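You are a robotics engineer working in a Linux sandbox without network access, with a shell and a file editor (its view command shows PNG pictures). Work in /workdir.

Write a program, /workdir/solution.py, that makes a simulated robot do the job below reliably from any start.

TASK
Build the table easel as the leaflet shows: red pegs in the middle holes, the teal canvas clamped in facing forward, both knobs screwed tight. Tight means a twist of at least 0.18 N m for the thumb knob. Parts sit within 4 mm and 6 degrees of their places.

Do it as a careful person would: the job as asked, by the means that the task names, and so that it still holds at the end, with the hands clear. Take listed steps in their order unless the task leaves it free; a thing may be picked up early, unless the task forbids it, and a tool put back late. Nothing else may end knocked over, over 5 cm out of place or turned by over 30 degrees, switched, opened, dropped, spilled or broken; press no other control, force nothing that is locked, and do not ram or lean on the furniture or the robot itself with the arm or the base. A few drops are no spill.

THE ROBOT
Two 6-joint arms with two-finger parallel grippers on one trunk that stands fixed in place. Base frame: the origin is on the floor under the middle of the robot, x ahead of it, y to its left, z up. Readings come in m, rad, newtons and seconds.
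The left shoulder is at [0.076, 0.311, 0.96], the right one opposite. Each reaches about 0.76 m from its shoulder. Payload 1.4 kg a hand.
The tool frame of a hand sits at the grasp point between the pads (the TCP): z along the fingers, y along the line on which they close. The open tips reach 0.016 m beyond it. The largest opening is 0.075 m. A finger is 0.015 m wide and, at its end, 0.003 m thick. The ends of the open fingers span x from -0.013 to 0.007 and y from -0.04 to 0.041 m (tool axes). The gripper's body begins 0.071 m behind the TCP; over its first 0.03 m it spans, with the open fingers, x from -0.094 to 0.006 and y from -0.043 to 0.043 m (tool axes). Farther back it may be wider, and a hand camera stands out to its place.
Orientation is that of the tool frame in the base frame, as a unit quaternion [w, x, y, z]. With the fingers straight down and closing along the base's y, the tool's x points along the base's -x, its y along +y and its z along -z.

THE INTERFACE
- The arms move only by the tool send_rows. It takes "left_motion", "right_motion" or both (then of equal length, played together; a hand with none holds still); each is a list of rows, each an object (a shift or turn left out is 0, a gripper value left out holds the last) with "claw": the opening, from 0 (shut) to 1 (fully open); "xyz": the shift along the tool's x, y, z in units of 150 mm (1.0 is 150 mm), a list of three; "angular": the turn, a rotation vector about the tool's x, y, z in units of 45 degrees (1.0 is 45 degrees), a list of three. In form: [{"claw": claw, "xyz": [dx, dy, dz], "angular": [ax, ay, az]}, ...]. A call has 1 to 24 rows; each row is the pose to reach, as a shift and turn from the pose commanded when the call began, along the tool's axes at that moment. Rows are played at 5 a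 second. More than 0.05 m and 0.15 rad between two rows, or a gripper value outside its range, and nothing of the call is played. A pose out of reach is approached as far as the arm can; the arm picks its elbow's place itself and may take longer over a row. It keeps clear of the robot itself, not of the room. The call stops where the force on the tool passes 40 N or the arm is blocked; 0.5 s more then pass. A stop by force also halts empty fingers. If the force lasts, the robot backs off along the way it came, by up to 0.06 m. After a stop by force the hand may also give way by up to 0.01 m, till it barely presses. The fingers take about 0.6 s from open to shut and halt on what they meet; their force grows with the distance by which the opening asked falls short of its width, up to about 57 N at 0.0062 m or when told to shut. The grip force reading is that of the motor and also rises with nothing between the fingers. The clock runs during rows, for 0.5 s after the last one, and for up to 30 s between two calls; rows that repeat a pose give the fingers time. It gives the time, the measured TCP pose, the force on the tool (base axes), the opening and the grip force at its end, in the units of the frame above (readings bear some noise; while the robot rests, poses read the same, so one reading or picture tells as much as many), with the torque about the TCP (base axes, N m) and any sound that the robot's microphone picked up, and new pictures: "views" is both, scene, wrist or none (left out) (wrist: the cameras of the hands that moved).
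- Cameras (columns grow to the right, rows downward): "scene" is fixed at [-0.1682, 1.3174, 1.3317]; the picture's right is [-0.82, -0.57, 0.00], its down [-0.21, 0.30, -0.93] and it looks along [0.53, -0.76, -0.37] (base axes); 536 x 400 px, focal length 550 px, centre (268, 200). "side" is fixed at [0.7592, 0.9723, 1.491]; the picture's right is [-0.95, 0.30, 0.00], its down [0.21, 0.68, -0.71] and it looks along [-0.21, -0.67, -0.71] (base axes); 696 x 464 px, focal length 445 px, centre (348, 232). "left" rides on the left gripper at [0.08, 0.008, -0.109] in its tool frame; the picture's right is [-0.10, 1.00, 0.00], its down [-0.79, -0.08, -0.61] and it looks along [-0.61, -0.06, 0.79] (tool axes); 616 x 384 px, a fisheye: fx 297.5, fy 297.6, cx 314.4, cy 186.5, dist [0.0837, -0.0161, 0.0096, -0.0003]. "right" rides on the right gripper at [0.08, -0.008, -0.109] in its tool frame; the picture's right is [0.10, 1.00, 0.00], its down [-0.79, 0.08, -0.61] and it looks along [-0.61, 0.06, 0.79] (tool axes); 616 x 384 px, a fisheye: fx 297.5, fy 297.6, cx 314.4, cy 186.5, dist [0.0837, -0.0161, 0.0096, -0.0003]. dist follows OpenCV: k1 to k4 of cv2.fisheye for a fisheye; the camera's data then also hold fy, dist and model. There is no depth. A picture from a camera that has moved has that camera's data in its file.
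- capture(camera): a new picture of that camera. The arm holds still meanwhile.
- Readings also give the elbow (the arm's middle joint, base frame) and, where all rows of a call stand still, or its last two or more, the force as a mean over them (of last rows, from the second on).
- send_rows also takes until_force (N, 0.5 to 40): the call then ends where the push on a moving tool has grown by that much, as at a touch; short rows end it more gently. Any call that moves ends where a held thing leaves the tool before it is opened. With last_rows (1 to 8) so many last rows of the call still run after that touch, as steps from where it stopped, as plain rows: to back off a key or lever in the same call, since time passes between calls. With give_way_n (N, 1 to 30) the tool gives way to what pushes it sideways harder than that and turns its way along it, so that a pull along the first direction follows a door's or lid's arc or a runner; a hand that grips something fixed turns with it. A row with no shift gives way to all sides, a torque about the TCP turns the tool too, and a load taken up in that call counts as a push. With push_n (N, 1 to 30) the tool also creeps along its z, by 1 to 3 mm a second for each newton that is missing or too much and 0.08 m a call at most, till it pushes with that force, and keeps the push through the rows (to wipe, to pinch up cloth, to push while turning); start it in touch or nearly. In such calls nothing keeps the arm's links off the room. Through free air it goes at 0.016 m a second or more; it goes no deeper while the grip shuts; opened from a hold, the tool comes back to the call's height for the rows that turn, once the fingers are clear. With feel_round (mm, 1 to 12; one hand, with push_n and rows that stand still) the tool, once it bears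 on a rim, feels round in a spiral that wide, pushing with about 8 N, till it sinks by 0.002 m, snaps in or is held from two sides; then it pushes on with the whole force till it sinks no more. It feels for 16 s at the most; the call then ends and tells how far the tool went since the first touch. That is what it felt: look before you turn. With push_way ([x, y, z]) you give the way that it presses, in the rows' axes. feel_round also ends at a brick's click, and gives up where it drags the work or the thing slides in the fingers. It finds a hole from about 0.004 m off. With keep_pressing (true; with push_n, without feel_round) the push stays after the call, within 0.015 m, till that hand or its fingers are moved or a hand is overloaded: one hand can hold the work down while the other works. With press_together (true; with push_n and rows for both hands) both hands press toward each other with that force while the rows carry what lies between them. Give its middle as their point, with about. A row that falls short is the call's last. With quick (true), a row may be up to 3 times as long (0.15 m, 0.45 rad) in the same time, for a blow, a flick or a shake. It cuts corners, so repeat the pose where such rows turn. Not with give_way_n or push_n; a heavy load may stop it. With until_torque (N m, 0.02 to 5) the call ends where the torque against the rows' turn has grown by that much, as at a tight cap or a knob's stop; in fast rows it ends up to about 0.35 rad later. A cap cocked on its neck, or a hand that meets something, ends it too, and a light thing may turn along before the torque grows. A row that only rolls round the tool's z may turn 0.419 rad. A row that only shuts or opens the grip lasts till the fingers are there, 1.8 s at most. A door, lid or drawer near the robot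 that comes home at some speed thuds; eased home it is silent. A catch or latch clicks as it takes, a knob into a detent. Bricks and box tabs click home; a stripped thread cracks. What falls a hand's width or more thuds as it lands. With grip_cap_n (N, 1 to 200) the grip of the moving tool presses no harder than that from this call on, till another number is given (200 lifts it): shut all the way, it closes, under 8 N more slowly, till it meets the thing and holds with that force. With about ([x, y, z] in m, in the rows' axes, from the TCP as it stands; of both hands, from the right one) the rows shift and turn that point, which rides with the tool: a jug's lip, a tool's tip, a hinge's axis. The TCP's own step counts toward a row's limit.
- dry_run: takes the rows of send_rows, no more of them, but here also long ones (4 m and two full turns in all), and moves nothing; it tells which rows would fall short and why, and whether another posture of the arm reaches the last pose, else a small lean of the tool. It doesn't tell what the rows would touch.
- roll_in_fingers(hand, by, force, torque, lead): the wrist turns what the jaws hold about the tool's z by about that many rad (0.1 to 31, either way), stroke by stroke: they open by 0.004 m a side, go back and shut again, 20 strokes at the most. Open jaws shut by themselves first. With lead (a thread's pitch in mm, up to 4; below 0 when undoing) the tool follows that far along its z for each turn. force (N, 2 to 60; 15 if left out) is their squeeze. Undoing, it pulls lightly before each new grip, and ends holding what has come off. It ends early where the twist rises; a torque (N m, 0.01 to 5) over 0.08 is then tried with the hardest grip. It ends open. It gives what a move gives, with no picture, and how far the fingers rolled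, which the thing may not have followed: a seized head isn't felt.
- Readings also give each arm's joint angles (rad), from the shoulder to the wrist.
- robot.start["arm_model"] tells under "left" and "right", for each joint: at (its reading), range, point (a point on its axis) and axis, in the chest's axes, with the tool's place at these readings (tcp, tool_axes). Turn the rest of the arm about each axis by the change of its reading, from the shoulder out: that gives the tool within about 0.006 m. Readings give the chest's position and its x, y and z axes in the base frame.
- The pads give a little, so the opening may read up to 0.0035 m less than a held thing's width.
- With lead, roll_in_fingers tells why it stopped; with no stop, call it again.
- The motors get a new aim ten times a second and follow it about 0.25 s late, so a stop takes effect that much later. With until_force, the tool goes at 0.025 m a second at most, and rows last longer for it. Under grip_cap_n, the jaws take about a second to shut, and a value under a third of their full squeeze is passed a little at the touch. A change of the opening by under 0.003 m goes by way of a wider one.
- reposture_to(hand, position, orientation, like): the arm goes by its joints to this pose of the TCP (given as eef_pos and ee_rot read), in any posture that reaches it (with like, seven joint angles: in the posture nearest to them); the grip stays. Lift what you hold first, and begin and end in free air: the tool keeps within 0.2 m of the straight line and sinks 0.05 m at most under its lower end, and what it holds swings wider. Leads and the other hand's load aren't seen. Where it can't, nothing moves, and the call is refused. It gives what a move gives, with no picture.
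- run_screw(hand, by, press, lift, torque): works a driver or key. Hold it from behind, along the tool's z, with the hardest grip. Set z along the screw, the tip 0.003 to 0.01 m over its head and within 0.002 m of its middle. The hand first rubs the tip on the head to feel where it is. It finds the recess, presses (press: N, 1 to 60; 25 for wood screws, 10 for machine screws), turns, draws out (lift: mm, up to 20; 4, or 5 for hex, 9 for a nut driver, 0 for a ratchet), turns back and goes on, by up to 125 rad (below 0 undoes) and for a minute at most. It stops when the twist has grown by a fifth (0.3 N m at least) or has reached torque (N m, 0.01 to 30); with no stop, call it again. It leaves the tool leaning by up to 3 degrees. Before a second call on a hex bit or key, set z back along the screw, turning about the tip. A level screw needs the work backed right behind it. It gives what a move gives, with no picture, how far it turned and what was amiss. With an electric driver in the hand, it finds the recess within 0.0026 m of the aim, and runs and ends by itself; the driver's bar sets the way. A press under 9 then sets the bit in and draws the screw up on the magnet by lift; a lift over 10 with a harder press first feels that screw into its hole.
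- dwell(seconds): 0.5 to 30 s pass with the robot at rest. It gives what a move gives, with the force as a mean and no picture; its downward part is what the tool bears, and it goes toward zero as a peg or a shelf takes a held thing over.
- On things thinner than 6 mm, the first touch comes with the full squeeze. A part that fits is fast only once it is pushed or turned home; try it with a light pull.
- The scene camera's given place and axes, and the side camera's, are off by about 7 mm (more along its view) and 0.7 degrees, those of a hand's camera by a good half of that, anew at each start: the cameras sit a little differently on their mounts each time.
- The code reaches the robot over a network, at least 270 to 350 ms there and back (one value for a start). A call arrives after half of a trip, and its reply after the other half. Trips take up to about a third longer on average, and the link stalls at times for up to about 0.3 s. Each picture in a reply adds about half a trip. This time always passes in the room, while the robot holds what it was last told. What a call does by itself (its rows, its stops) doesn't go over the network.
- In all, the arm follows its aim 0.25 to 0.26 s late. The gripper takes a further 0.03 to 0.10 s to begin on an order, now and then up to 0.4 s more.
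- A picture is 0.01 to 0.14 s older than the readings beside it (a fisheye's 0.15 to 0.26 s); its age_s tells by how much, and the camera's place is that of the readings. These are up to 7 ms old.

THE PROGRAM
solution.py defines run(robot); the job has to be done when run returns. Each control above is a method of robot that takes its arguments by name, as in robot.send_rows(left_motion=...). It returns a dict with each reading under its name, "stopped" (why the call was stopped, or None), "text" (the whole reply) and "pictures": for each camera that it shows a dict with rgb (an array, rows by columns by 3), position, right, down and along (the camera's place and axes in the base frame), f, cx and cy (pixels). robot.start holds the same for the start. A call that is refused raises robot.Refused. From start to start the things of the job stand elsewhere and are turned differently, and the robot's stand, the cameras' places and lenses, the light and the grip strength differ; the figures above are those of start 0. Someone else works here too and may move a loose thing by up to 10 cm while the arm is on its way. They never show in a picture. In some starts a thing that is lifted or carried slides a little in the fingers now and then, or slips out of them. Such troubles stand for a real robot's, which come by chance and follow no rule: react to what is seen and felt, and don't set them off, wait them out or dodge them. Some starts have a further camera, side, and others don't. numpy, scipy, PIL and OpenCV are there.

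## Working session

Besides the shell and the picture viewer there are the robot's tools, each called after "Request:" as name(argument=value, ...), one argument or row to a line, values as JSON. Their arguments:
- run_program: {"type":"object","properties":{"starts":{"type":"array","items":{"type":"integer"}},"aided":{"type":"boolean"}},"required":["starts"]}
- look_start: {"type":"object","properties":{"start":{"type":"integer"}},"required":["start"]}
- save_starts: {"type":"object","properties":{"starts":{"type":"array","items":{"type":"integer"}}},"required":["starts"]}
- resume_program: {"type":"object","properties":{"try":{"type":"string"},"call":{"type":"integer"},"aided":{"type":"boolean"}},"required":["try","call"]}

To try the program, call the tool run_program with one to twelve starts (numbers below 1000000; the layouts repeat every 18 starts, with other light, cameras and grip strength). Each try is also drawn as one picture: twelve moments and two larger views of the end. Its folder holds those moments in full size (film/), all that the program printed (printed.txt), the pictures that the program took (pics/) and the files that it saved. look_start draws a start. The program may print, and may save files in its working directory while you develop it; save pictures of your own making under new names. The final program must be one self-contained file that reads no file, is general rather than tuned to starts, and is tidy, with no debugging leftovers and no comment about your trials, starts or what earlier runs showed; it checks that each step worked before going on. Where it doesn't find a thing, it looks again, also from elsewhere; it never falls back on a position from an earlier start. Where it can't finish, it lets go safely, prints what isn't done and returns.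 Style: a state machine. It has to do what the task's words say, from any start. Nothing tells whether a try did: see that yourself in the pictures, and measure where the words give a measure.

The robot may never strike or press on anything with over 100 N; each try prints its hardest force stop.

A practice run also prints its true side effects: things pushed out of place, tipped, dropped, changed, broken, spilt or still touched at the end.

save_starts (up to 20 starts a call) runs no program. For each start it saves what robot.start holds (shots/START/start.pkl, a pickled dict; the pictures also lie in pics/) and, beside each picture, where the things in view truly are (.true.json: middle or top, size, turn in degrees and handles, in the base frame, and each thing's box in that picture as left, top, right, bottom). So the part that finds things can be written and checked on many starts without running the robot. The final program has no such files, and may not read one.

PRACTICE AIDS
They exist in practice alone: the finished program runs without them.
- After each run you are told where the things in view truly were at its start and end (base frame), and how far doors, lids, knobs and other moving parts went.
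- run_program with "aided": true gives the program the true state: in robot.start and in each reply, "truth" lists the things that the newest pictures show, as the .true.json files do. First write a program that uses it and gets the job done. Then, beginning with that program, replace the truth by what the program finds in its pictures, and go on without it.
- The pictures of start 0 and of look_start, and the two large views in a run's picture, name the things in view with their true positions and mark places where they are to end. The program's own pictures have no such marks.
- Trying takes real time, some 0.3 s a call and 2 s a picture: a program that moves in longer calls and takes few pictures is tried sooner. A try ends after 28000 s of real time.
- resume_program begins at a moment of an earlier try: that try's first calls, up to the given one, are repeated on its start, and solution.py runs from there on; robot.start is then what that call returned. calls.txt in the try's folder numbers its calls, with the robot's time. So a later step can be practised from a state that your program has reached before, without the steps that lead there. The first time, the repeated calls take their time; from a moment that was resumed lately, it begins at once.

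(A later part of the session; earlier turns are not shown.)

```bash
cd /workdir && cat src/n_job.py
```

```text
from m_pushing import *

# ---------------------------------------------------------------- the job, as a state machine

MOST_TROUBLES, MOST_STEPS = 9, 40
SHIFT_ALLOWED = 0.0028
TURN_ALLOWED = {"upright": rad(4), "ledge": rad(6), "canvas": rad(3.5), "clamp": rad(4), "rail": rad(4)}
FITTINGS = {"canvas": Leaning, "knob": Screwing}


class State(enum.Enum):
    """Each state is the method of Job with its name, and returns the next state."""
    SURVEY = "find all things on the table"
    CHOOSE = "decide what is to be done next"
    SEARCH = "look for a thing that is not where it was"
    SWEEP = "push a part to where a hand can take it"
    ARRANGE = "slide the easel to where the hands can work on it"
    CLEAR = "move a part out of the way"
    FETCH = "pick up the next part"
    PUT_DOWN = "put a held part back on the table"
    FIT = "put the held part into its place"
    CHECK = "see whether the part is home, and push it home if not"
    TIGHTEN = "screw a knob tight"
    TIDY = "push a block back to where it stood"
    INSPECT = "look the finished easel over"
    RECOVER = "get the hands free after a trouble"
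    LEAVE = "let go, take the hands away and report"
    DONE = "done"


class Job:
    def __init__(self, robot):
        self.robot, self.hands = robot, Hands(robot)
        self.belief, self.planner, self.arms = self.hands.belief, self.hands.planner, self.hands.arms
        self.steps = leaflet_steps()
        self.places = sum(self.steps, [])
        self.place, self.hold, self.fitting, self.obstacle = self.places[0], None, None, None
        self.shunned, self.keep_out, self.goal, self.arranged = [], [], None, False
        self.views = []
        self.count = collections.Counter()

    def run(self):
        state = State.SURVEY
        while state is not State.DONE:
            self.count["steps", self.place] += 1
            self.note(state)  #D
            try:
                state = getattr(self, state.name.lower())()
            except Exception as trouble:
                print(f"Trouble while trying to {state.value}: {trouble}")
                self.explain(trouble)  #D
                self.count["troubles", self.place] += 1
                state = State.LEAVE if self.worn_out() else State.RECOVER

    def worn_out(self):
        return (self.count["troubles", self.place] > MOST_TROUBLES
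                or self.count["steps", self.place] > MOST_STEPS * (1 + (self.place is self.places[0])))

    # ---- what is known

    def held(self):
        return next((body for body in self.belief.bodies if isinstance(body.parent, Arm)), None)

    def lost(self):
        return [body for body in self.belief.bodies
                if body.missed >= LOST and body.kind != "leaflet" and body is not self.held()]

    def loose(self, kind):
        return [body for body in self.belief.all(kind) if body.parent is None]

    def loose_parts(self, without):
        return [body for body in self.planner.movable(without) if body.kind != "foot"]

    def open_places(self):
        """The places of the leaflet's current step that are still to be done."""
        return next(filter(None, ([place for place in step if not place.done] for step in self.steps)), [])

    def is_home(self, place):
        offset, angle = misplacement(place.body, place)
        print("  misplacement", place.kind, offset * 1e3, "%.1f" % np.degrees(angle))  #D
        away = norm(offset) - 0.0004 if place.kind == "canvas" else offset[2]
        return away < SHIFT_ALLOWED and angle < TURN_ALLOWED.get(place.kind, rad(12)) and not is_astray(place.body, place)

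    def fitting_of(self, body, place):
        self.fitting = (Pressing if place.covered else FITTINGS.get(place.kind, Fitting))(self.hands, body, place)
        return self.fitting

    def gone_by_then(self, body):
        """What will be out of the way, or can be moved away, when the body's turn comes."""
        later = body.kind in ("clamp", "rail", "knob", "cup")
        return self.planner.movable(body) + self.belief.all("canvas") * later

    def out_of_reach(self):
        """The parts that no hand can pick up where they lie; for those being pushed, at ease."""
        kinds = ("canvas", "peg", "ledge", "clamp", "rail", "knob", "cup") if self.loose("upright") else [self.place.kind]
        return [body for kind in kinds for body in self.loose(kind)
                if best_worth(self.planner.all_picks(body, self.gone_by_then(body)))
                < (0.6 if 0 < self.count["pushes", body] < 8 else 0.35)]

    def strayed_blocks(self):
        return [block for block in self.belief.bodies if "block" in block.kind
                and homeness(block, block.pose) < 0 and not self.belief.riders(block)]

    # ---- looking

    def first_views(self):
        hands, views = self.hands, []
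        if hands.reply is self.robot.start:
            views = [View(self.arms, hand, self.robot.start["pictures"][hand]) for hand in HANDS]
        for view in views:
            self.belief.seat_camera(view)
        for arm in list(self.arms.values())[::-1]:
            hands.park(hands.other(arm))
            for posture in SURVEY[arm.hand]:
                hands.travel(arm, rad(posture))
                views.append(hands.picture(arm))
        return views

    def survey(self):
        hands, belief = self.hands, self.belief
        views = self.views = self.views or self.first_views()
        belief.bodies = []
        for _ in range(3):
            missing = take_stock(belief, views)
            hands.read(hands.reply)
            if not set(missing) - {"leaflet", "peg block"}:
                for body in belief.bodies:
                    body.home = body.pose
                self.count["surveyed"] += 1
                self.views = []
                return State.CHOOSE
            suspects = hints(belief, views, missing)
            hands.read(hands.reply)
            views += hands.cover(suspects, 2)
            views += hands.cover(table_points(belief, WHOLE_TABLE), 3, views)
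        raise Trouble("not found: " + ", ".join(missing))

    def search(self):
        hands, belief = self.hands, self.belief
        body = max(self.lost(), key=lambda b: (b.kind == "foot", b.shape.radius))
        place = next((p for p in self.places if p.body is body), None)
        near = norm(body.middle - self.seat(self.place)[:3, 3]) < 0.25
        if not place and not self.place.body and body.kind == self.place.kind and near:
            place = self.place
        views = []
        if place:
            arm = min(self.arms.values(), key=lambda a: norm(body.middle - arm_base(a.hand)))
            views = hands.views_of(arm, [belief.foot, body], self.seat(place)[:3, 3])
        x, y, _ = body.middle
        for region in ((x - 0.15, x + 0.15, y - 0.15, y + 0.15), WHOLE_TABLE):
            views += hands.cover(table_points(belief, region), 3 if region is not WHOLE_TABLE else 8, views)
            margin = body.shape.radius * vec(-1, 1, -1, 1)
            found = find_again(belief, views, body, region + margin, place)
            hands.read(hands.reply)
            if found:
                break
        print("  search", body.kind, found, body.middle * 1e3, "on easel" * (body.parent is belief.foot), tr(hands.robot.last, body.kind))  #D
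        body.missed = self.count["swept", self.place] = 0
        if place:
            place.body, place.done = body if body.parent is belief.foot else None, place.done and body.parent is belief.foot
        if not found and body.kind == self.place.kind:
            raise Trouble(f"the {body.kind} is nowhere to be seen")
        return State.CHOOSE

    # ---- deciding

    def seat(self, place):
        return self.belief.foot.pose @ place.local

    def choose(self):
        if not self.count["surveyed"]:
            return State.SURVEY
        if self.worn_out():
            return State.LEAVE
        if self.lost():
            return State.SEARCH
        for place in self.places:
            if place.kind == "canvas" and place.done and not self.is_home(place) and self.count["reseated", place] < 4:
                place.done = False
        places = self.open_places()
        if places and self.place not in places:
            self.place, self.shunned = places[0], []
        unswept = places and not self.place.body and not self.count["swept", self.place]
        if self.held() and not (unswept and self.held().kind == "upright"):
            return State.PUT_DOWN
        if unswept:
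            return State.SWEEP
        if places and self.place.body:
            return State.TIGHTEN if self.place.kind == "knob" else State.CHECK
        if self.strayed_blocks() and self.count["tidied"] < 8:
            return State.TIDY
        return State.FETCH if places else State.INSPECT

    # ---- getting parts and easel within reach

    def sweep(self):
        stick, far = self.held(), self.out_of_reach()
        print("  far", [(b.kind, b.middle * 1e3) for b in far])  #D
        held = [[Pusher(stick.parent, self.hands.as_held(stick).grasp)]] if stick else []
        sticks = [[Pusher(arm, grasp) for grasp in STICK_GRASPS] for arm in self.arms.values() if self.loose("upright")]
        fingers = [[Pusher(arm)] for arm in self.arms.values()]
        for sets, lenient in itertools.product((held, sticks, fingers), (False, True)):
            for pushers, body in itertools.product(sets, [body for body in far if self.count["pushes", body] < 12]):
                pushes = self.freeing_push(body, pushers, lenient)
                uses = [Hold(push.arm, push.pusher.grasp, np.eye(4), max(push.worth, 0) + 0.4)
                        for push in sorted(pushes, key=lambda push: -push.worth) if push.pusher.grasp]
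                if not pushes:
                    continue
                if sets is held or sets is fingers and not stick:
                    pushes[0].make(self.hands)
                elif stick:
                    self.put_away(stick, uses)
                elif not self.take(self.loose("upright"), uses, STICK_GRASPS):
                    continue
                self.count["pushes", body] += 1
                return State.CHOOSE
        self.count["swept", self.place] += 1
        return State.CHOOSE

    def freeing_push(self, body, pushers, lenient):
        """A push toward where the body can be picked up; if lenient, once other parts are gone."""
        belief = self.belief
        pushed = belief.all("canvas block")[0] if body.kind == "canvas" else body
        offset = inv(pushed.pose) @ body.pose
        gone = [b for b in self.gone_by_then(body) if lenient or b.kind in ("canvas", "upright", "ledge")]
        obstacles = belief.placed([body, pushed, *gone, *self.arms.values()])
        if pushed is body and not lenient:
            obstacles += [(block.shape, block.pose @ turn(EZ, s * SKEWS[-1]))
                          for block in belief.all("canvas block") for s in BOTH]

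        def worth_at(poses):
            worth = pick_worth(body.kind, poses @ offset, obstacles, 0.01 if pushed is body else 0.004)
            return worth if pushed is body else np.where(worth > 0, 2 + worth + 2 * homeness(pushed, poses), -1)

        return next_push(belief, pushed, pushers, worth_at, 6 if lenient else 3)

    def take(self, bodies, uses, more=()):
        """Pick one of the bodies up with one of these holds, or else put it where that can be
        done. Tells whether either was possible."""
        planner = self.planner
        picks = {body: self.good_picks(body) + (planner.picks(body, body.pose, choices=more) if more else [])
                 for body in bodies}
        options = [(*pair, None, body) for body in bodies for pair in planner.pairs(picks[body], uses)[:1]]
        if max((option[0] for option in options), default=0) < 0.8:
            for body in bodies:
                stop = picks[body] and not self.direct(body.kind) and planner.stopover(body, picks[body], uses)
                if stop:
                    options.append((stop[0] - 0.2 - 0.3 * self.count["stops", body], *stop[1:], body))
        if not options:
            return False
        worth, hold, spot, body = max(options, key=lambda option: option[0])
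        print("  take", body.kind, "%.2f" % worth, hold.arm.hand, (GRASPS[body.kind] + list(more)).index(hold.grasp), "skew %.0f" % np.degrees(hold.skew), "" if spot is None else spot[:3, 3] * 1e3)  #D
        self.pick(body, hold)
        if spot is not None:
            self.count["stops", body] += 1
            self.hands.set_down(body, spot)
        return True

    def good_picks(self, body, ignored=()):
        """The ways to pick the body up; of the canvas, at first only the gentlest."""
        picks = self.planner.all_picks(body, ignored)
        if body.kind == "canvas":
            best = best_worth(self.planner.all_picks(body, self.planner.movable(body)))
            picks = [pick for pick in picks if pick.worth > best - 0.15 - 0.15 * self.count["troubles", self.place]]
        return picks

    def direct(self, kind):
        """Whether such a part should go to the easel without being set down on the way. The canvas
        should, as it could topple; each dead end calls for the other way."""
        return (self.count["dead ends", kind] + (kind == "canvas")) % 2 == 1

    def pick(self, body, hold):
        self.hold = body, hold.arm, hold.grasp
        self.hands.pick(body, hold)

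    def put_away(self, body, uses):
        held = [self.hands.as_held(body)]
        stop = (uses and self.planner.stopover(body, held, uses)
                or self.planner.stopover(body, held, self.planner.any_hold(body.kind) + held))
        if not stop:
            raise Trouble(f"there is no spot on the table for the {body.kind}")
        self.hands.set_down(body, stop[2])

    def put_down(self):
        body = self.held()
        self.put_away(body, self.planner.fittings(body, self.place) if body.kind == self.place.kind else [])
        return State.CHOOSE

    def fetch(self):
        planner, bodies = self.planner, self.loose(self.place.kind)
        options = {place: planner.fittings(bodies[0], place) for place in self.open_places() if not place.body}
        if best_worth(options[self.place]) < 0.35 < max(map(best_worth, options.values())):
            self.place = max(options, key=lambda place: best_worth(options[place]))
        uses, arranged, self.arranged = options[self.place], self.arranged, False
        print("  fetch", self.place.kind, "%.2f" % best_worth(uses), arranged)  #D
        if not arranged and self.prospect(lenient=True) < 0:
            return State.ARRANGE
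        if best_worth(uses) > 0.2 and self.take(bodies, uses):
            return State.FIT if self.held() else State.CHOOSE
        return self.unblock(bodies)

    def unblock(self, bodies):
        """Find what keeps the hands from picking up or from fitting a part, and have it moved."""
        planner, options = self.planner, []
        for body in bodies:
            picks = self.good_picks(body, planner.movable(body))
            uses = planner.fittings(body, self.place, ignored=self.loose_parts(body))
            paths = pick_path(body.pose), fit_path(self.place, self.seat(self.place))
            ways = [(worth, pick, next(use for use in uses if (use.arm, use.grasp) == (pick.arm, pick.grasp)))
                    for worth, pick in planner.pairs(picks, uses)[:8]]
            if not self.direct(body.kind):
                ways += [(min(pick.worth, use.worth) - 0.2, pick, use) for pick in picks[:4] for use in uses[:2]]
            for worth, *holds in ways:
                blockers = [b for hold, path in zip(holds, paths) for b in planner.blockers(body, hold, path)
                            if b.kind != "foot" or path is paths[0]]
                if blockers:
                    zones = [swept_by(hold, path) for hold, path in zip(holds, paths)]
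                    options.append((worth - 0.3 * len(blockers), blockers, zones))
        if not options:
            self.count["dead ends", self.place.kind] += 1
            raise Trouble(f"no hand can bring the {self.place.kind} to its place")
        _, blockers, zones = max(options, key=lambda option: option[0])
        self.obstacle, self.goal = min(blockers, key=lambda b: (b.kind != "foot", b.middle[0])), None
        if self.obstacle.kind == "foot":
            self.keep_out = zones[0]
            return self.stand_elsewhere()
        self.keep_out = zones[0] + zones[1]
        return State.CLEAR

    def stand_elsewhere(self):
        self.shunned.append(self.belief.foot.pose)
        return State.ARRANGE

    def clear(self):
        body, planner = self.obstacle, self.planner
        picks = planner.all_picks(body)
        stop = picks and planner.stopover(body, picks, planner.any_hold(body.kind), self.keep_out)
        print("  clear", body.kind, stop and stop[2][:3, 3] * 1e3)  #D
        if not stop:
            self.shunned += [self.goal] if self.goal is not None else []
            raise Trouble(f"the {body.kind} is in the way and cannot be moved")
        self.pick(body, stop[1])
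        self.hands.set_down(body, stop[2])
        return State.CHOOSE

    def prospect(self, lenient):
        """Above 0 if the current place can be worked on with the easel standing as it does;
        if lenient, once the loose parts are moved out of the way."""
        planner, place = self.planner, self.place
        body = place.body or self.loose(place.kind)[0]
        if place.kind == "knob":
            stroke = Screwing(self.hands, body, place).best_stroke()
            if place.body or stroke.length < 1.6 * SHORTEST_STROKE:
                return stroke.length - 1.6 * SHORTEST_STROKE
        ignored = self.loose_parts(body) * lenient
        uses = planner.fittings(body, place, ignored=ignored)
        if place.body or best_worth(uses) < 0.35:
            return best_worth(uses) - 0.35
        picks = [pick for body in self.loose(place.kind) for pick in self.good_picks(body, self.loose_parts(body))]
        if self.direct(place.kind):
            return max([worth for worth, _ in planner.pairs(picks, uses)] + [0]) - 0.35
        return best_worth(picks) - 0.25

    def reach(self, place, body):
        """How the stand of the easel suits this place, and the picking up of this body for it."""
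        earlier = self.places[:self.places.index(place)]
        tools = fitting_tools(place, [p for p in self.places if p is not place and (p.body or p in earlier)])
        tools, zones = {arm: tools for arm in self.arms.values()}, {}
        picks = self.good_picks(body, self.planner.movable(body)) if body else []
        for arm in tools if picks else []:
            if self.direct(place.kind):
                mine = [pick for pick in picks if pick.arm is arm and any(pick.grasp is t[0] for t in tools[arm])]
                tools[arm] = [tool for tool in tools[arm] if any(pick.grasp is tool[0] for pick in mine)]
                zones[arm] = mine and swept_by(mine[0], pick_path(body.pose))
            elif norm((body.middle - arm_base(picks[0].arm.hand))[:2]) > 0.58:
                zones[arm] = swept_by(picks[0], pick_path(body.pose))
        return Reach(tools, zones)

    def best_way(self, stands):
        """The way to a stand that suits the current place, if possible with nothing to move aside."""
        foot, options = self.belief.foot, []
        todo = [self.place] + [place for place in self.places if not place.done and place is not self.place]
        now, loose = foot.local, {kind: iter(sorted(self.loose(kind), key=lambda b: b.middle[0])) for kind in GRASPS}
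        reaches = [self.reach(place, None if place.body else next(loose[place.kind], None)) for place in todo]
        keep_out, self.keep_out = self.keep_out * (self.obstacle is foot), []
        for way in itertools.islice(stands.ways(reaches, self.shunned, keep_out), 12):
            foot.local = way[-1]
            try:
                merit = sum(self.prospect(lenient) > 0 for lenient in (True, False))
            finally:
                foot.local = now
            print("   way", len(way), way[-1][:2, 3] * 1e3, "%.0f" % np.degrees(yaw_of(way[-1])), merit, [b.kind for b in stands.in_the_way(way)])  #D
            if merit or len(way) > 1:
                options.append((merit - 0.15 * len(options), way))
            if merit == 2:
                break
        if not options:
            self.count["dead ends", self.place.kind] += 1
            raise Trouble("the easel cannot be slid to a better stand")
        return max(options, key=lambda option: option[0])[1]

    def arrange(self):
        foot, planner = self.belief.foot, self.planner
        stands = Stands(self.belief, foot)
        way = self.best_way(stands)
        self.goal, blockers = way[-1], stands.in_the_way(way)
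        swept = [(shape, T @ local) for T in way[::2] + way[-1:] for shape, local in stands.easel]
        while len(way) > 1 and not blockers:
            found = sliding_hold(planner, foot, way)
            if not found:
                found = sliding_hold(planner, foot, way, planner.movable(foot))
                blockers = found and planner.blockers(foot, found[0], pick_path(foot.pose) + way[:found[1]])
                if not blockers:
                    self.shunned.append(way[-1])
                    raise Trouble("no hand can slide the easel that way")
                swept += swept_by(found[0], way[:found[1]])
                break
            hold, count = found
            print("  slide", hold.arm.hand, GRASPS["foot"].index(hold.grasp), count, "of", len(way))  #D
            self.hold = foot, hold.arm, hold.grasp
            self.hands.slide(foot, hold, way[:count])
            way = way[count - 1:]
            if apart(foot.pose, way[0])[0] > 0.015 or apart(foot.pose, way[0])[1] > rad(10):
                return State.CHOOSE
        if blockers:
            self.obstacle, self.keep_out = min(blockers, key=lambda b: b.middle[0]), swept
            return State.CLEAR
        self.arranged = True
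        return State.CHOOSE

    # ---- building

    def fit(self):
        self.fitting_of(self.held(), self.place).install()
        return State.CHOOSE

    def finish(self, place):
        """Count the place as done. Work on the knobs and on the cups shakes the pegs, so these
        are checked again after each of the two steps."""
        place.done, place.body.missed = True, 0
        if place.kind in ("knob", "cup") and all(p.done for p in self.places if p.kind == place.kind):
            for peg in (p for p in self.places if p.kind == "peg" and p.body):
                peg.done, peg.covered, peg.body.missed = False, True, 1

    def check(self):
        place, earlier = self.place, self.places[self.places.index(self.place) - 1]
        fitting = self.fitting_of(place.body, place)
        if place.body.missed or not self.is_home(place):
            fitting.look_over()
        if place.body.missed and not self.count["searched", place]:
            self.count["searched", place] += 1
            place.body.missed = LOST
        elif self.is_home(place) or self.count["reseated", place] >= 4:
            self.finish(place)
            if place.kind == "upright":
                self.belief.learn_seated(place.body, fitting.depth())
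        elif place.kind != "clamp" or self.is_home(earlier) or self.count["reseated", earlier] >= 4:
            self.count["reseated", place] += 1
            try:
                fitting.reseat()
            except Unsuited:
                if self.prospect(lenient=False) < 0:
                    return self.stand_elsewhere()
                raise
        return State.CHOOSE

    def tighten(self):
        try:
            self.fitting_of(self.place.body, self.place).tighten()
        except Unsuited:
            return self.stand_elsewhere()
        self.finish(self.place)
        return State.CHOOSE

    def tidy(self):
        block = self.strayed_blocks()[0]
        self.count["tidied"] += 1
        for arm in sorted(self.arms.values(), key=lambda a: norm(block.middle - arm_base(a.hand))):
            for push in next_push(self.belief, block, [Pusher(arm)], lambda poses: homeness(block, poses) - 0.1):
                push.make(self.hands)
                return State.CHOOSE
        return State.CHOOSE

    def inspect(self):
        belief = self.belief
        for arm in self.arms.values():
            self.hands.park(self.hands.other(arm))
            self.hands.views_of(arm, [belief.foot, belief.all("canvas")[0]], belief.all("canvas")[0].middle, 1)
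        amiss = [place for place in self.places if not self.is_home(place) or place.body.missed >= LOST]
        self.count["inspections"] += 1
        if amiss and self.count["inspections"] < 3:
            for place in amiss:
                place.done = False
            return State.CHOOSE
        return State.LEAVE

    # ---- when something has gone wrong, and at the end

    def recover(self):
        hands, belief, body, fitting = self.hands, self.belief, self.held(), self.fitting
        if self.hold:
            self.planner.failed[self.hold] += 1
        self.hold = self.fitting = None
        if body and body.parent.opening < 0.004:
            belief.put(body, None, laid_flat(body, body.pose), ON_TABLE)
            body.missed = LOST
        elif body and fitting and fitting.body is body and fitting.entered:
            fitting.release()
        elif body and fitting and fitting.body is body and fitting.at_entry():
            fitting.back_out(fitting.place.entry + HOVER)
        for arm in self.arms.values():
            if hands.room(arm).gaps(arm.q)[0] < 0.012:
                if not belief.held(arm):
                    hands.jaws_to(arm, opening_for(arm.opening, 0.005))
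                hands.withdraw(arm)
        if fitting and fitting.body is self.held():
            self.count["retries", body] += 1
            if self.count["retries", body] % (4 if body.kind == "canvas" else 2):
                return State.FIT
        return State.CHOOSE

    def leave(self):
        for step in (self.recover, lambda: self.held() and self.put_down(),
                     *(functools.partial(self.hands.park, arm) for arm in self.arms.values())):
            try:
                step()
            except Exception as trouble:
                print(f"Trouble while leaving: {trouble}")
        undone = [place.kind for place in self.places if not place.done or not self.is_home(place)]
        undone += [f"{block.kind} back in its place" for block in self.strayed_blocks()]
        print("Not done: " + ", ".join(undone) if undone else "The easel is built.")
        return State.DONE


def run(robot):
    Job(robot).run()
```

```bash
cd /workdir && cat src/h_plans.py
```

```text
from g_survey import *

# ---------------------------------------------------------------- where to take hold of the parts

TIP_REACH, TIP_HALF_WIDTH = 0.0154, 0.0065
LIFT = 0.04
HOVER = 0.018
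CELL = 0.0025
BLOCK_SHIFT, BLOCK_TURN = 0.043, rad(26)
SKEWS = rad((8, 16, 24))
FIXED = ("peg block", "canvas block", "canvas", "leaflet")
EASEL_HEIGHT = 0.29
LINK_PIECE = Shape([turned((LINK_RADIUS, -LINK_RADIUS), (LINK_RADIUS, LINK_RADIUS))[::2]])


class Grasp:
    """The tool's pose in a part's frame, the part's width there, and how unwelcome it is."""

    def __init__(self, T, width, cost):
        self.T, self.width, self.cost = T, width, cost


def grasps(point, closing, up, tilts, below, width, cost=0.0):
    """Grasps of a point from above, tilted about the closing line, with the fingertips reaching
    so far below the point."""
    found = []
    for tilt in rad(tilts):
        z = -up * np.cos(tilt) + np.cross(closing, up) * np.sin(tilt)
        ahead = min((below - TIP_HALF_WIDTH * abs(np.sin(tilt))) / np.cos(tilt), TIP_REACH)
        found += [Grasp(frame(point + z * (ahead - TIP_REACH), z, s * closing), width,
                        cost + 0.02 * tilt ** 2) for s in BOTH]
    return found


def edge_grasps(tilt, height):
    """Grasps of the canvas by the strips that stand out beside the uprights."""
    found = []
    for side, s in itertools.product(BOTH, BOTH):
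        z = vec(-side * np.cos(tilt), 0, -np.sin(tilt))
        tip = vec(side * (0.0635 + TIP_HALF_WIDTH * np.sin(tilt)), 0, height)
        found.append(Grasp(frame(tip - TIP_REACH * z, z, s * EY), 0.016, 0.03 * tilt))
    return found


def corner_grasps(x, tilt):
    """Grasps of a runner of the foot by the corner that stands out behind the back bar."""
    z = vec(0, -np.sin(tilt), -np.cos(tilt))
    return [Grasp(frame(vec(x, 0.0926, 0.027) - (TIP_REACH + 0.0035) * z, z, s * EX), 0.028, 0.3)
            for s in BOTH]


TILTS = (-52, -45, -35, -20, 0, 20, 35, 45, 52)
SOME_TILTS = (-45, -22, 0, 22, 45)
GRASPS = {
    "upright": [g for z in (0.07, 0.085, 0.105, 0.13)
                for g in grasps(vec(0, 0, z), EX, EY, (-45, -30, -15, 0, 15, 30), 0.005, 0.020,
                                2 * abs(z - 0.085))],
    "peg": (grasps(vec(0, 0, 0.0095), EX, EY, TILTS, 0.0055, 0.014)
            + grasps(vec(0, 0, -0.002), EZ, EY, (0, 20, 35, 45, 52), 0.0055, 0.036, 0.2)
            + grasps(vec(0, 0, 0.009), EX, EZ, (0, 15, 30, 45), 0.0055, 0.014)),
    "ledge": [g for x in (-0.11, -0.095, -0.08, -0.04, 0, 0.04, 0.08, 0.095, 0.11)
              for g in grasps(vec(x, 0, 0.007), EY, EZ, TILTS, 0.0055, 0.058, abs(x))],
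    "canvas": [g for tilt in (0, 15, 30, 45, 60, 75, 90) for z in (0.06, 0.086)[tilt > 45:]
               for g in edge_grasps(rad(tilt), z)],
    "clamp": [g for x in (-0.055, -0.035, -0.015, 0, 0.015, 0.035, 0.055)
              for g in grasps(vec(x, 0, 0.010), EY, EZ, TILTS, 0.008, 0.048, 2 * abs(x))],
    "rail": [g for x in (0, 0.025, 0.05)
             for g in grasps(vec(x, 0, 0.006), EY, EZ, TILTS, 0.005, 0.022, 3 * x)],
    "knob": grasps(vec(0, 0, 0.012), EY, EZ, (0, 15, 25, 35, 45, 52), 0.007, 0.0275),
    "cup": grasps(vec(0, 0, 0.022), EY, EZ, (0, 20, 35, 45, 52), 0.006, 0.038),
    "foot": ([g for x in (-0.05, 0, 0.05)
              for g in grasps(vec(x, 0.0776, 0.02), EY, EZ, SOME_TILTS, 0.015, 0.030, abs(x) + 0.03)]
             + [g for x in (-0.099, 0.099) for y in (-0.088, 0.035)
                for g in grasps(vec(x, y, 0.02), EX, EZ, SOME_TILTS, 0.012, 0.028, 0.1)]
             + [g for x in (-0.099, 0.099) for tilt in (25, 38, 50) for g in corner_grasps(x, rad(tilt))]
             + [Grasp(BAR @ g.T, g.width, g.cost)
                for g in grasps(vec(0, 0, -0.015), EY, EZ, SOME_TILTS[1:-1], 0.02, 0.038)]),
}


# The shut fingertips just before the lower half of a peg's head.
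POKE_GAP = 0.005
POKES = [Grasp(shift(0, -0.007 - 0.012 * rise, 0.016 + POKE_GAP) @ turn(EX, -rise) @ turn(EY, np.pi + aside)
               @ turn(EZ, roll) @ shift(0, 0, -TIP_REACH), 0.0, 0.3 * aside ** 2)
         for aside, rise, roll in rad(list(itertools.product((-36, -18, 0, 18, 36), (-8, 0, 7), (0, 90, 180))))]


def grasps_at(place):
    return POKES if place.covered else GRASPS[place.kind]


def opening_for(width, room_each_side):
    """The opening that leaves so much room round something this wide; shut jaws stay shut."""
    return min(width + 2 * room_each_side, FULL_OPENING) * (width > 0.002)


def ease(spare):
    """What it is worth that the joints keep this far from their limits; below 0: not feasible."""
    return np.where(spare > 0.04, 0.3 + 0.7 * np.tanh(spare / 0.2), -1.0)


def nominal_spare(hand, poses):
    """The room that the joints have at these poses of the tool, leaving the arm's errors aside."""
    return joint_room(*inverse(hand, poses))


class Hold:
    """A way for an arm to hold a part: a grasp, the part's spin in it, and what it is worth."""

    def __init__(self, arm, grasp, spin, worth, skew=0.0):
        self.arm, self.grasp, self.spin, self.worth, self.skew = arm, grasp, spin, worth, skew
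        self.T, self.gap = spin @ grasp.T, FAR

    def opening(self, room_each_side):
        return opening_for(self.grasp.width + 0.025 * abs(self.skew), room_each_side)


def best_worth(holds):
    return max((hold.worth for hold in holds), default=-1.0)


def reachable_holds(arm, kind, choices, path):
    """The holds, best first, with which the arm can follow this path of the part."""
    if not choices:
        return []
    tools = SPINS[kind] @ np.array([g.T for g in choices])[:, None]
    Q, spare = arm.solve(np.array(path)[:, None, None] @ tools)
    worth = ease(spare.min(0)) - 0.03 * (Q[0, ..., 4:] ** 2).sum(-1)
    holds = [Hold(arm, choices[i], SPINS[kind][j], worth[i, j] - choices[i].cost)
             for i, j in np.argwhere(worth > 0)]
    return sorted(holds, key=lambda hold: -hold.worth)


def skewed_holds(arm, kind, choices, T, skew):
    """Holds with the jaws askew on a lying part, which turns into line as they shut."""
    holds, up = [], T[2, :3]
    for grasp in choices:
        spin = SPINS[kind][np.argmin((T @ SPINS[kind] @ grasp.T)[:, 2, 2]
                                     + np.abs((T @ SPINS[kind] @ grasp.T)[:, 2, 1]))]
        for spin in SPINS[kind] if len(SPINS[kind]) == 2 else [spin]:
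            pivot = apply(spin @ grasp.T, 0.01 * EZ)
            spin = shift(*pivot) @ turn(up, skew) @ shift(*-pivot) @ spin
            worth = ease(arm.solve(np.array(pick_path(T)) @ spin @ grasp.T)[1].min())
            if worth > 0:
                holds.append(Hold(arm, grasp, spin, worth - grasp.cost - 0.8 * abs(skew), skew))
    return holds


def off(T, distance):
    """The pose of a part that is drawn back from T along its own z axis."""
    return T @ shift(0, 0, distance)


def laid_flat(body, T):
    """The pose nearest to T in which the body lies on the table."""
    lying = LYING[body.kind]
    options = [T @ spin @ inv(lying) for spin in SPINS[body.kind]]
    best = max(options, key=lambda option: option[2, 2])
    level = turn(EZ, np.arctan2(best[1, 0] - best[0, 1], best[0, 0] + best[1, 1])) @ lying
    offset = apply(T, body.shape.middle) - apply(level, body.shape.middle)
    return moved(level, vec(offset[0], offset[1], TABLE_Z))


def pick_path(T, way=EZ):
    return [moved(T, z * way) for z in (0, 0.012, LIFT)]


def level_tools(kind, grasp):
    """The tool's poses for this grasp that come from above, with level jaws, as the part lies."""
    tools = SPINS[kind] @ grasp.T
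    vertical = (LYING[kind] @ tools)[:, 2]
    return tools[(np.abs(vertical[:, 1]) < 0.2) & (vertical[:, 2] < 0.1)]


def fit_path(place, seat):
    return [off(seat, d) for d in np.linspace(place.drop, place.entry + HOVER, 3 + int(place.entry / 0.04))]


def fitting_tools(place, earlier):
    """The grasps that can be had from the table, each with the tool's poses in the foot's frame
    at which it leaves the hand clear of the easel all the way in."""
    standing = shift(0, 0, TABLE_Z)
    easel = [(SHAPES["foot"], standing)] + [(SHAPES[p.kind], standing @ p.local) for p in earlier]
    found = []
    for grasp in grasps_at(place):
        tools, opening = SPINS[place.kind] @ grasp.T, opening_for(grasp.width, 0.007)
        lying = standing @ LYING[place.kind] @ shift(0, 0, 0.006 * (place.kind == "canvas"))
        if not place.covered and hand_gaps(lying @ tools, opening, [], True).max() < 0.003:
            continue
        for T in fit_path(place, standing @ place.local):
            tools = tools[hand_gaps(T @ tools, opening, easel) > 0.002] if len(tools) else tools
        found += [(grasp, place.local @ tool, off(place.local, place.entry + HOVER) @ tool)
                  for tool in tools[::1 + len(tools) // 7]]
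    return found


def fitting_worth(arm, tools, feet):
    """For each pose of the foot, the worth of the best of these tools for the arm."""
    spare = np.minimum(*(arm.solve(feet[:, None] @ np.array([tool[k] for tool in tools]))[1] for k in (1, 2)))
    return (ease(spare) - [tool[0].cost for tool in tools]).max(1)


def placed_as(bodies):
    return [(body.shape, body.pose) for body in bodies]


def thinned(points):
    """One of the points for each small cell of space."""
    return points[np.unique(np.round(points / 0.012), axis=0, return_index=True)[1]]


def clearance_map(placed):
    """Over a grid on the table, the distance to the nearest of these placed shapes."""
    free = np.ones((480, 800), np.uint8)
    for shape, T in placed:
        for solid in shape.solids:
            cells = (apply(T, solid.corners)[:, 1::-1] + vec(0.9, 0)) / CELL
            cv2.fillConvexPoly(free, cv2.convexHull(np.round(cells).astype(np.int32)), 0)
    return cv2.distanceTransform(free, cv2.DIST_L2, 5) * CELL


def clearance_at(grid, x, y):
    return grid[np.clip(np.round(x / CELL).astype(int), 0, len(grid) - 1),
                np.clip(np.round((y + 0.9) / CELL).astype(int), 0, grid.shape[1] - 1)]


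def homeness(block, poses):
    """Above 0 for the poses that are near enough to where a block stood at first."""
    E = inv(block.home) @ poses
    return np.minimum(1 - np.linalg.norm(E[..., :2, 3], axis=-1) / BLOCK_SHIFT,
                      1 - np.arcsin(np.minimum(np.abs(E[..., 1, 0]), 1)) / BLOCK_TURN)


def swept_by(hold, path):
    """The room that the hand takes along a part's path, and the arm at its start, as (shape, pose)."""
    balls = link_balls(*hold.arm.links(hold.arm.solve(path[0] @ hold.T)[0])[1:])
    return ([(shape, T @ hold.T) for T in path for shape in (jaws(50), PALM, CAMERA)]
            + [(LINK_PIECE, shift(*ball)) for ball in balls if ball[2] < TABLE_Z + EASEL_HEIGHT + LINK_RADIUS])


class Planner:
    """Chooses arms, grasps and spots on the table. Holds that have failed are worth less."""

    def __init__(self, belief):
        self.belief, self.failed = belief, collections.Counter()

    def clear_holds(self, holds, body, path, least_gap, ignored=()):
        """Those of the holds that keep the hand clear of all else along the part's path; each
        is charged for coming close."""
        rest = self.belief.placed([body, *ignored, *self.belief.arms.values()])
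        own = [(b.shape, path[0] @ inv(body.pose) @ b.pose) for b in self.belief.bodies
               if b is body or b.parent is body]
        found, groups = [], {}
        for hold in holds:
            groups.setdefault((hold.arm, hold.opening(0.007)), []).append(hold)
        for (arm, opening), group in groups.items():
            tips = lowest(jaws(round(opening * 1000)), path[0] @ np.array([hold.T for hold in group]))
            group = [hold for hold, z in zip(group, tips) if z > -0.0015]
            for T in path:
                if not group:
                    break
                Q = arm.solve(T @ np.array([hold.T for hold in group]))[0]
                gaps = Room(arm, opening, rest + own * (T is path[0])).gaps(Q, True)
                for hold, gap in zip(group, gaps):
                    hold.gap = min(gap, hold.gap)
                group = [hold for hold in group if hold.gap > least_gap]
            for hold in group:
                hold.worth -= 60 * max(0.0065 - hold.gap, 0) + 0.25 * self.failed[body, arm, hold.grasp]
            found += group
        return sorted(found, key=lambda hold: -hold.worth)

    def holds_along(self, body, path, least_gap, choices=None, arms=None, ignored=()):
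        holds = [hold for arm in arms or self.belief.arms.values()
                 for hold in reachable_holds(arm, body.kind, choices or GRASPS[body.kind], path)]
        return self.clear_holds(holds, body, path, least_gap, ignored)

    def picks(self, body, T, **options):
        """The ways to pick the body up, or to set it down, at the pose T."""
        return self.holds_along(body, pick_path(T), 0.003, **options)

    def fittings(self, body, place, least_gap=0.0008, **options):
        """The ways to hold the body while it goes into its place."""
        seat = self.belief.foot.pose @ place.local
        return self.holds_along(body, fit_path(place, seat), least_gap, **{"choices": grasps_at(place), **options})

    def all_picks(self, body, ignored=()):
        """The ways to pick the body up where it is; if none is easy, also those with the jaws askew."""
        picks = self.picks(body, body.pose, ignored=ignored)
        if body.pose[2, 2] > 0.9 and body.kind in ROUND or best_worth(picks) > 0.7 and body.kind != "canvas":
            return picks
        choices = [grasp for grasp in GRASPS[body.kind] if grasp.width == GRASPS[body.kind][0].width]
        holds = [hold for arm in self.belief.arms.values() for skew in SKEWS for s in BOTH
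                 for hold in skewed_holds(arm, body.kind, choices, body.pose, s * skew)]
        picks += self.clear_holds(holds, body, pick_path(body.pose), 0.003, ignored)
        block = self.belief.block_under(body)
        for pick in picks if block else []:
            pick.worth -= self.harm(block, body.pose @ pick.T @ inv(body.pose @ pick.grasp.T) @ block.pose)
        return sorted(picks, key=lambda hold: -hold.worth)

    def harm(self, block, T):
        """How bad it is if a block is turned to this pose, away from its place or toward loose parts."""
        gaps = [shape_gap(block.shape, np.array([block.pose, T]), b.shape, b.pose, 0.05) for b in self.movable(block)]
        crowding = max(before - after for before, after in gaps)
        return np.clip(0.25 - homeness(block, T), 0, 0.3) + 0.3 * (homeness(block, T) < 0) + np.clip(40 * crowding, 0, 0.4)

    def movable(self, body):
        """The things on the table, other than this body, that may be put elsewhere."""
        return [b for b in self.belief.bodies if b is not body and b.parent is None and b.kind not in FIXED]

    def blockers(self, body, hold, path):
        """The movable things that stand in the way of a hold along the body's path."""
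        Q = hold.arm.solve(np.array(path) @ hold.T)[0]
        return [other for other in self.movable(body) if Room(
            hold.arm, hold.opening(0.007), [(b.shape, b.pose) for b in self.belief.bodies
                                            if b is other or b.parent is other]).gaps(Q, True).min() < hold.gap - 1e-4]

    def any_hold(self, kind):
        return [Hold(arm, grasp, np.eye(4), 1.0) for arm in self.belief.arms.values() for grasp in GRASPS[kind]]

    @staticmethod
    def pairs(picks, ends):
        """Picks that suit one of the holds at the other end, best first, with what both are worth."""
        best = {(hold.arm, hold.grasp): hold.worth for hold in ends[::-1]}
        found = [(min(pick.worth, best[pick.arm, pick.grasp]) + 0.2 * (pick.worth + best[pick.arm, pick.grasp]), pick)
                 for pick in picks if (pick.arm, pick.grasp) in best]
        return sorted(found, key=lambda item: -item[0])

    def free_spots(self, body, keep_out):
        """Poses at which the body would lie on the table with room all round, and that room."""
        random, table, count = self.belief.random, self.belief.table, int(2000 + 1e5 * body.shape.radius)
        poses = np.tile(np.eye(4), (count, 1, 1))
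        poses[:, :3, :3] = axis_turns(2, random.uniform(-np.pi, np.pi, count))
        poses[:, :3, 3] = random.uniform((0.22, -0.45, TABLE_Z), (0.72, 0.7, TABLE_Z), (count, 3))
        poses[:count // 10] = laid_flat(body, body.last_rest) @ inv(LYING[body.kind]) @ np.array(
            [flat(*random.normal(0, 0.01, 2), 0, random.normal(0, 0.1)) for _ in range(count // 10)])
        poses[:, 2, 3] = TABLE_Z
        poses = poses @ LYING[body.kind]
        grid = clearance_map(self.belief.placed([body, *self.belief.arms.values()]))
        for point in thinned(body.shape.probes):
            points = poses[:, :3] @ np.r_[point, 1]
            poses = poses[(table.depth(points) < -0.025) & (clearance_at(grid, *points.T[:2]) > 0.01)]
        poses = poses[:1500]
        room = np.full(len(poses), 0.05)
        for shape, T in self.belief.placed([body]) + list(keep_out):
            room = np.minimum(room, shape_gap(body.shape, poses, shape, T, 0.05))
            poses, room = poses[room > 0.012], room[room > 0.012]
        return poses, room

    @staticmethod
    def reach_at(kind, spots, holds):
        """For each spot, the worth of the best of these holds there, by the arms' reach alone."""
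        worth = np.full(len(spots), -1.0)
        best = {(hold.arm, hold.grasp): hold.worth for hold in holds[::-1]}
        for (arm, grasp), value in best.items():
            tools = level_tools(kind, grasp)
            if len(tools):
                spare = nominal_spare(arm.hand, spots[:, None] @ tools).max(1)
                worth = np.maximum(worth, np.minimum(ease(spare) - grasp.cost, value))
        return worth

    def stopover(self, body, picks, uses, keep_out=()):
        """A pick and a spot on the table from which the body can be taken up again with one of
        the holds that are of use, as (worth, pick, spot); None if there is none."""
        spots, room = self.free_spots(body, keep_out)
        worth = np.minimum(self.reach_at(body.kind, spots, picks), self.reach_at(body.kind, spots, uses))
        far = np.linalg.norm(spots[:, :3, 3] - body.pose[:3, 3], axis=1)
        found, choices = [], list({hold.grasp: None for hold in picks + uses})
        for k in np.argsort(-(worth + 4 * room - 0.1 * far))[:min(40, np.sum(worth > 0))]:
            there = self.picks(body, spots[k], choices=choices)
            before, after = self.pairs(picks, there), self.pairs(there, uses)
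            if before and after:
                found.append((min(before[0][0], after[0][0]) + 4 * room[k] - 0.2, before[0][1], spots[k]))
            if len(found) == 4:
                break
        return max(found, key=lambda item: item[0], default=None)
```

```bash
cd /workdir && cat src/m_pushing.py && cat tmp/k5.py
```

```text
from l_screwing import *

# ---------------------------------------------------------------- pushing things along the table

STRIDE, STRIDES = 0.01, 10
STAND_OFF = 0.007
STICK_GRASPS = [g for z in (0.22, 0.19, 0.16)
                for g in grasps(vec(0, 0, z), EX, EY, (30, 15, 0, -15, -30), 0.005, 0.020)
                if g.T[2, 0] < 0]


def planar(points):
    """Points on the table as complex numbers."""
    return points[..., 0] + 1j * points[..., 1]


def spatial(z, height=0.0):
    return np.stack([np.real(z), np.imag(z), np.full(np.shape(z), height)], -1)


def ground_poses(z, u):
    """Poses on the table from places and headings."""
    poses = np.tile(np.eye(4), np.shape(z) + (1, 1))
    poses[..., :3, :3], poses[..., :3, 3] = axis_turns(2, np.angle(u)), spatial(z, TABLE_Z)
    return poses


def ground_of(body):
    T = laid_flat(body, body.pose) @ inv(LYING[body.kind])
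    return planar(T[:3, 3]), planar(T[:3, 0])


class Pushes:
    """The pushes that a lying thing can be given, and the places and headings that they take it
    to, stride by stride, all in its own frame. A push off its middle turns it."""

    def __init__(self, kind):
        shape = SHAPES[kind]
        points = planar(apply(LYING[kind], shape.probes))
        self.outline = planar(thinned(apply(LYING[kind], shape.probes)[:, :2]))
        centre = planar(apply(LYING[kind], vec(0, 0, 0.008) if kind == "peg" else shape.middle))
        count, rows = 24 if kind in ("knob", "cup") else 4, []
        for way in np.exp(2j * np.pi * np.arange(count) / count):
            extent = (points - centre) / way
            for share in (-0.8, -0.4, 0, 0.4, 0.8) if extent.imag.max() > 0.05 else (0,):
                rows.append((way * (extent.real.min() + 1j * share * extent.imag.max()), way))
        contact, self.ways = np.array(rows).T
        self.contacts, z, u, track = centre + contact, centre, 1, []
        for _ in range(STRIDES):
            arm = u * contact
            spin = STRIDE * (arm.conj() * self.ways).imag / (np.abs(arm) ** 2 + 0.8 * shape.radius ** 2)
            z, u = z + STRIDE * self.ways - 1j * spin * arm, u * np.exp(1j * spin)
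            track.append((z - u * centre, u))
        self.places, self.headings = np.transpose(track, (1, 2, 0))
        self.tips = self.contacts[:, None] + self.ways[:, None] * (STRIDE * np.arange(STRIDES + 1) - 0.016)
        self.sticking = np.abs(np.angle(self.headings)) < rad(32)
        self.openers = self.sticking.copy()

    def first_of(self, belief, body, worth_at, pusher, most):
        """The first of a few pushes that take the body to where it is worth something, as its
        number and its strides; None if there are no such pushes."""
        grid = clearance_map(belief.placed([body, *belief.riders(body), *belief.arms.values()]))

        def room(z):
            return clearance_at(grid, z.real, z.imag)

        z, u = (np.array([value]) for value in ground_of(body))
        needed = min(0.008, room(z + u * self.outline).min() - 0.002)
        cost, first, seen = np.zeros(1), None, []
        for _ in range(most):
            z, u = z[:, None, None], u[:, None, None]
            Z, U, tips = z + u * self.places, u * self.headings, z + u * self.tips
            gaps = room(Z[..., None] + U[..., None] * self.outline).min(-1)
            free = (room(tips) > 0.017) & (np.abs(tips - planar(arm_base(pusher.arm.hand))) < pusher.reach)
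            free = free[..., :1] & free[..., 1:] & (gaps > needed) & (belief.table.depth(spatial(Z, TABLE_Z)) < -0.06)
            n, m, k = np.nonzero(np.cumprod(free & (self.openers if first is None else self.sticking), -1))
            tolls = np.cumsum(STRIDE * (1 + 3 * np.clip(1 - gaps / 0.02, 0, 1)), -1)
            cost, first = cost[n] + 0.1 + tolls[n, m, k], np.c_[m, k] if first is None else first[n]
            z, u = Z[n, m, k], U[n, m, k]
            keys = np.round(z / 0.012) + 1000 * np.round(np.angle(u) / 0.2)
            order = np.argsort(cost)
            keep = order[np.unique(keys[order], return_index=True)[1]]
            keep = belief.random.permutation(keep[~np.isin(keys[keep], seen)])[:1200]
            z, u, cost, first, seen = z[keep], u[keep], cost[keep], first[keep], np.r_[seen, keys[keep]]
            if not len(z):
                return None
            worth = worth_at(ground_poses(z, u) @ LYING[body.kind])
            if worth.max() > 0:
                best = np.argmax(np.where(worth > 0, worth - 2 * cost, -np.inf))
                print("   plan", body.kind, _ + 1, first[best], "to %.0f %.0f %.0f" % (z[best].real * 1e3, z[best].imag * 1e3, np.degrees(np.angle(u[best]))), "worth %.2f" % worth[best])  #D
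                return first[best]
        return None


def pick_worth(kind, poses, obstacles, least_gap):
    """For each pose of a lying part, by how much a hand is at ease picking it up there."""
    opening = opening_for(GRASPS[kind][0].width, 0.01)
    tools, costs = map(np.array, zip(*[(tool, grasp.cost) for grasp in GRASPS[kind]
                                       for tool in level_tools(kind, grasp)]))
    usable = hand_gaps(poses[0] @ tools, opening, [], True) > 0.004
    tools, costs = poses[:, None] @ tools[usable], costs[usable]
    worth = ease(np.maximum(*(nominal_spare(hand, tools) for hand in HANDS))) - costs
    result = np.full(len(poses), -1.0)
    for best in np.argsort(-worth, axis=1).T[:12:2]:
        k = np.flatnonzero((worth[np.arange(len(poses)), best] > 0.6) & (result <= 0))
        gaps = np.min([shape_gap(shape, tools[k, best[k]], still, T, 0.02) for still, T in obstacles
                       for shape in (jaws(round(opening * 1000)), PALM, CAMERA)], axis=0)
        result[k] = np.where(gaps > least_gap, worth[k, best[k]] - 0.6 + 15 * (gaps - least_gap), -1)
    return result


class Pusher:
    """What an arm pushes with: an upright in this grasp, or else its shut fingers."""

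    def __init__(self, arm, grasp=None):
        self.arm, self.grasp = arm, grasp
        self.shape, self.local = (SHAPES["upright"], inv(grasp.T)) if grasp else (jaws(0), np.eye(4))
        self.reach = 0.82 if grasp else 0.705

    def stances(self, point, way):
        """Poses of the tool that have the tip at this point of the table, each with its cost."""
        out, found = unit((point - arm_base(self.arm.hand)) * vec(1, 1, 0)), []
        if self.grasp:
            for lean, quarter in itertools.product(rad((0, 10, 20, 30)), range(4)):
                up = EZ * np.cos(lean) - out * np.sin(lean)
                T = frame(point, up, np.cross(np.cross(EZ, way), up)) @ turn(EZ, quarter * np.pi / 2)
                found.append((T @ shift(0, 0, -0.005), 0.8 * abs(up @ way) + 0.3 * lean + 0.1 * (quarter % 2)))
        else:
            for tilt, roll in itertools.product(rad((15, 30, 42, 52)), rad((-45, 0, 45))):
                T = frame(point, out * np.sin(tilt) - EZ * np.cos(tilt), np.cross(EZ, out)) @ turn(EZ, roll)
                found.append((T @ shift(0, 0, 0.003 - TIP_REACH), 0.1 * abs(roll)))
        poses, costs = map(np.array, zip(*found))
        poses[:, 2, 3] += (0.0025 if self.grasp else 0.005) - lowest(self.shape, poses)
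        return poses @ inv(self.local), costs


class Push:
    """One push of a body. tool is the pose in which the pusher first touches it, or None if the
    arm cannot make the push."""

    def __init__(self, belief, body, pushes, number, stride, pusher):
        self.belief, self.body, self.pusher, self.arm = belief, body, pusher, pusher.arm
        z, u = ground_of(body)
        self.start, self.way = body.middle, spatial(u * pushes.ways[number])
        self.length, self.worth, self.tool = STRIDE * (stride + 1), -1.0, None
        self.motion = (ground_poses(z + u * pushes.places[number, stride], u * pushes.headings[number, stride])
                       @ inv(ground_poses(z, u)))
        self.moving = [body] + belief.riders(body)
        tools, costs = pusher.stances(spatial(z + u * pushes.contacts[number], TABLE_Z), self.way)
        reachable = self.arm.solve(tools)[1] > 0
        for tool, cost in zip(tools[reachable], costs[reachable]):
            worth, tool = self.judge(tool)
            if worth > 0 and (self.tool is None or worth - cost > self.worth):
                self.worth, self.tool = worth - cost, tool

    def path(self, tool):
        """The tool's poses: over the start, at the start, at the end and over the end."""
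        before, rise = -STAND_OFF * self.way, 0.035 * EZ
        return np.array([moved(tool, step) for step in (
            before + rise, before, self.length * self.way, self.length * self.way + before + rise)])

    def judge(self, tool):
        pusher, body = self.pusher, self.body
        tools = np.array([moved(tool, -back * self.way) for back in np.arange(0, 0.04, 0.001)])
        tool = tools[np.argmax(shape_gap(pusher.shape, tools @ pusher.local, body.shape, body.pose, 0.01) > 0)]
        Q, spare = self.arm.solve(self.path(tool))
        if spare.min() < 0.08:
            return -1.0, tool
        load = pusher.grasp and (pusher.shape, pusher.local)
        opening = pusher.grasp.width if pusher.grasp else 0.0
        rest = self.belief.placed(self.moving + list(self.belief.arms.values()))
        Q = np.vstack([Q, np.linspace(Q[1], Q[2], 5)[1:-1]])
        hand_gap = Room(self.arm, opening, rest).gaps(Q, True).min()
        if hand_gap < (0.012 if load else 0.006):
            return -1.0, tool
        gap = min(Room(self.arm, opening, rest, load).gaps(Q, True).min(),
                  Room(self.arm, opening, placed_as(self.moving), load).gaps(Q[:2], True).min() + 0.002)
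        return (float(ease(spare.min())) - 20 * (FAR - hand_gap) if gap > 0.005 else -1.0), tool

    def make(self, hands):
        """Come down behind the body, push it while the other hand watches, and see where it is."""
        arm, body, belief = self.arm, self.body, self.belief
        stick, watcher = belief.held(arm), arm
        hands.go(arm, self.path(self.tool)[0], speed=0.12, opening=None if stick else 0.0)
        if stick:
            hands.look(arm, stick)
            ends = [self.start, apply(self.motion, self.start)]
            if hands.watch(hands.other(arm), ends, [body, stick], self.path(self.tool)):
                watcher = hands.other(arm)
        for k in (0, 1, 1):
            fit = hands.look(watcher, body)
            if fit.lines > 10 and fit.quality < NO_FIT or norm(body.middle - self.start) > 0.015:
                hands.lose(body, "is not where it was")
            hands.hover(arm, self.path(self.corrected())[k])
        print("  push", body.kind, arm.hand, self.way * 10, "%.0f" % (self.length * 1e3), body.middle * 1e3, tr(hands.robot.last, body.kind))  #D
        path = self.path(self.corrected())
        poses = [self.motion @ b.pose for b in self.moving]
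        try:
            hands.glide(arm, path[2], 0.003)
        finally:
            for b, T in zip(self.moving, poses):
                belief.put(b, None, T, ON_TABLE + self.length * vec(0.1, 0.1, 0, 0, 0, 2))
        hands.glide(arm, moved(path[2], -STAND_OFF * self.way), 0.003)
        hands.line(arm, path[3])
        if hands.look(watcher, body).quality < FAIR_FIT:
            body.missed = LOST
        print("  pushed", body.middle * 1e3, "off", delta(poses[0], body.pose), tr(hands.robot.last, body.kind), stick and delta(self.pusher.local, stick.local))  #D

    def corrected(self):
        """The tool's first touch, with the body and the stick as they have now been seen."""
        stick, tool = self.belief.held(self.arm), moved(self.tool, self.body.middle - self.start)
        if stick:
            return moved(tool, (tool @ self.pusher.local)[:3, 3] - (tool @ stick.local)[:3, 3])
        return tool


def next_push(belief, body, pushers, worth_at, most=6):
    """The next of up to so many pushes that bring the body to where it is worth something, once
    for each of these pushers of one arm that can make it."""
    pushes = Pushes(body.kind)
    for _ in range(8):
        first = pushes.first_of(belief, body, worth_at, pushers[0], most)
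        if first is None:
            break
        stride = min(first[1], 2) if "block" in body.kind else first[1]
        options = [Push(belief, body, pushes, first[0], stride, pusher) for pusher in pushers]
        options = [push for push in options if push.tool is not None]
        if options:
            return options
        pushes.openers[first[0], first[1] // 2:] = False
    return []
exec(open('dev.py').read())
np.set_printoptions(precision=1,suppress=True,linewidth=200)
def hs(H,n=12): return [(h.arm.hand[0],next((i for G in GRASPS.values() for i,g in enumerate(G) if g is h.grasp),-1),round(float(h.worth),2),round(float(h.gap)*1e3,1)) for h in H[:n]]
for call in (256,295):
    J=thaw([j for j in jobs('runs/023_start130') if j[0]==call and j[1]=='ARRANGE'][0][2]); B=J.belief; P=J.planner; foot=B.foot
    print('foot',foot.pose[:2,3]*1e3,np.degrees(yaw_of(foot.pose)))
    print(' picks',hs(P.picks(foot,foot.pose))); print(' lenient',hs(P.picks(foot,foot.pose,ignored=P.movable(foot))))
    H=[h for a in B.arms.values() for h in reachable_holds(a,'foot',GRASPS['foot'],pick_path(foot.pose))]
    easel=easel_parts(B,foot)
    for h in H:
        Q=h.arm.solve(np.array(pick_path(foot.pose))@h.T)[0]; balls=link_balls(*h.arm.links(Q[0])[1:])
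        lg=min(sh.gap(apply(inv(foot.pose@l),balls),0.2).min() for sh,l in easel)-LINK_RADIUS
        hg=hand_gaps(np.array(pick_path(foot.pose))@h.T,h.opening(0.007),[(sh,foot.pose@l) for sh,l in easel],True).min()
        og=Room(h.arm,h.opening(0.007),B.placed([foot])).gaps(Q,True).min()
        if hg>0.002: print('   ',hs([h])[0][:3],'spare %.2f link %.0f hand %.1f others %.1f'%(h.arm.solve(foot.pose@h.T)[1],lg*1e3,hg*1e3,og*1e3))
    led=B.all('ledge')[0]
    print(' ledge picks',hs(P.all_picks(led))); print(' uses',hs(P.fittings(led,J.place)))
```

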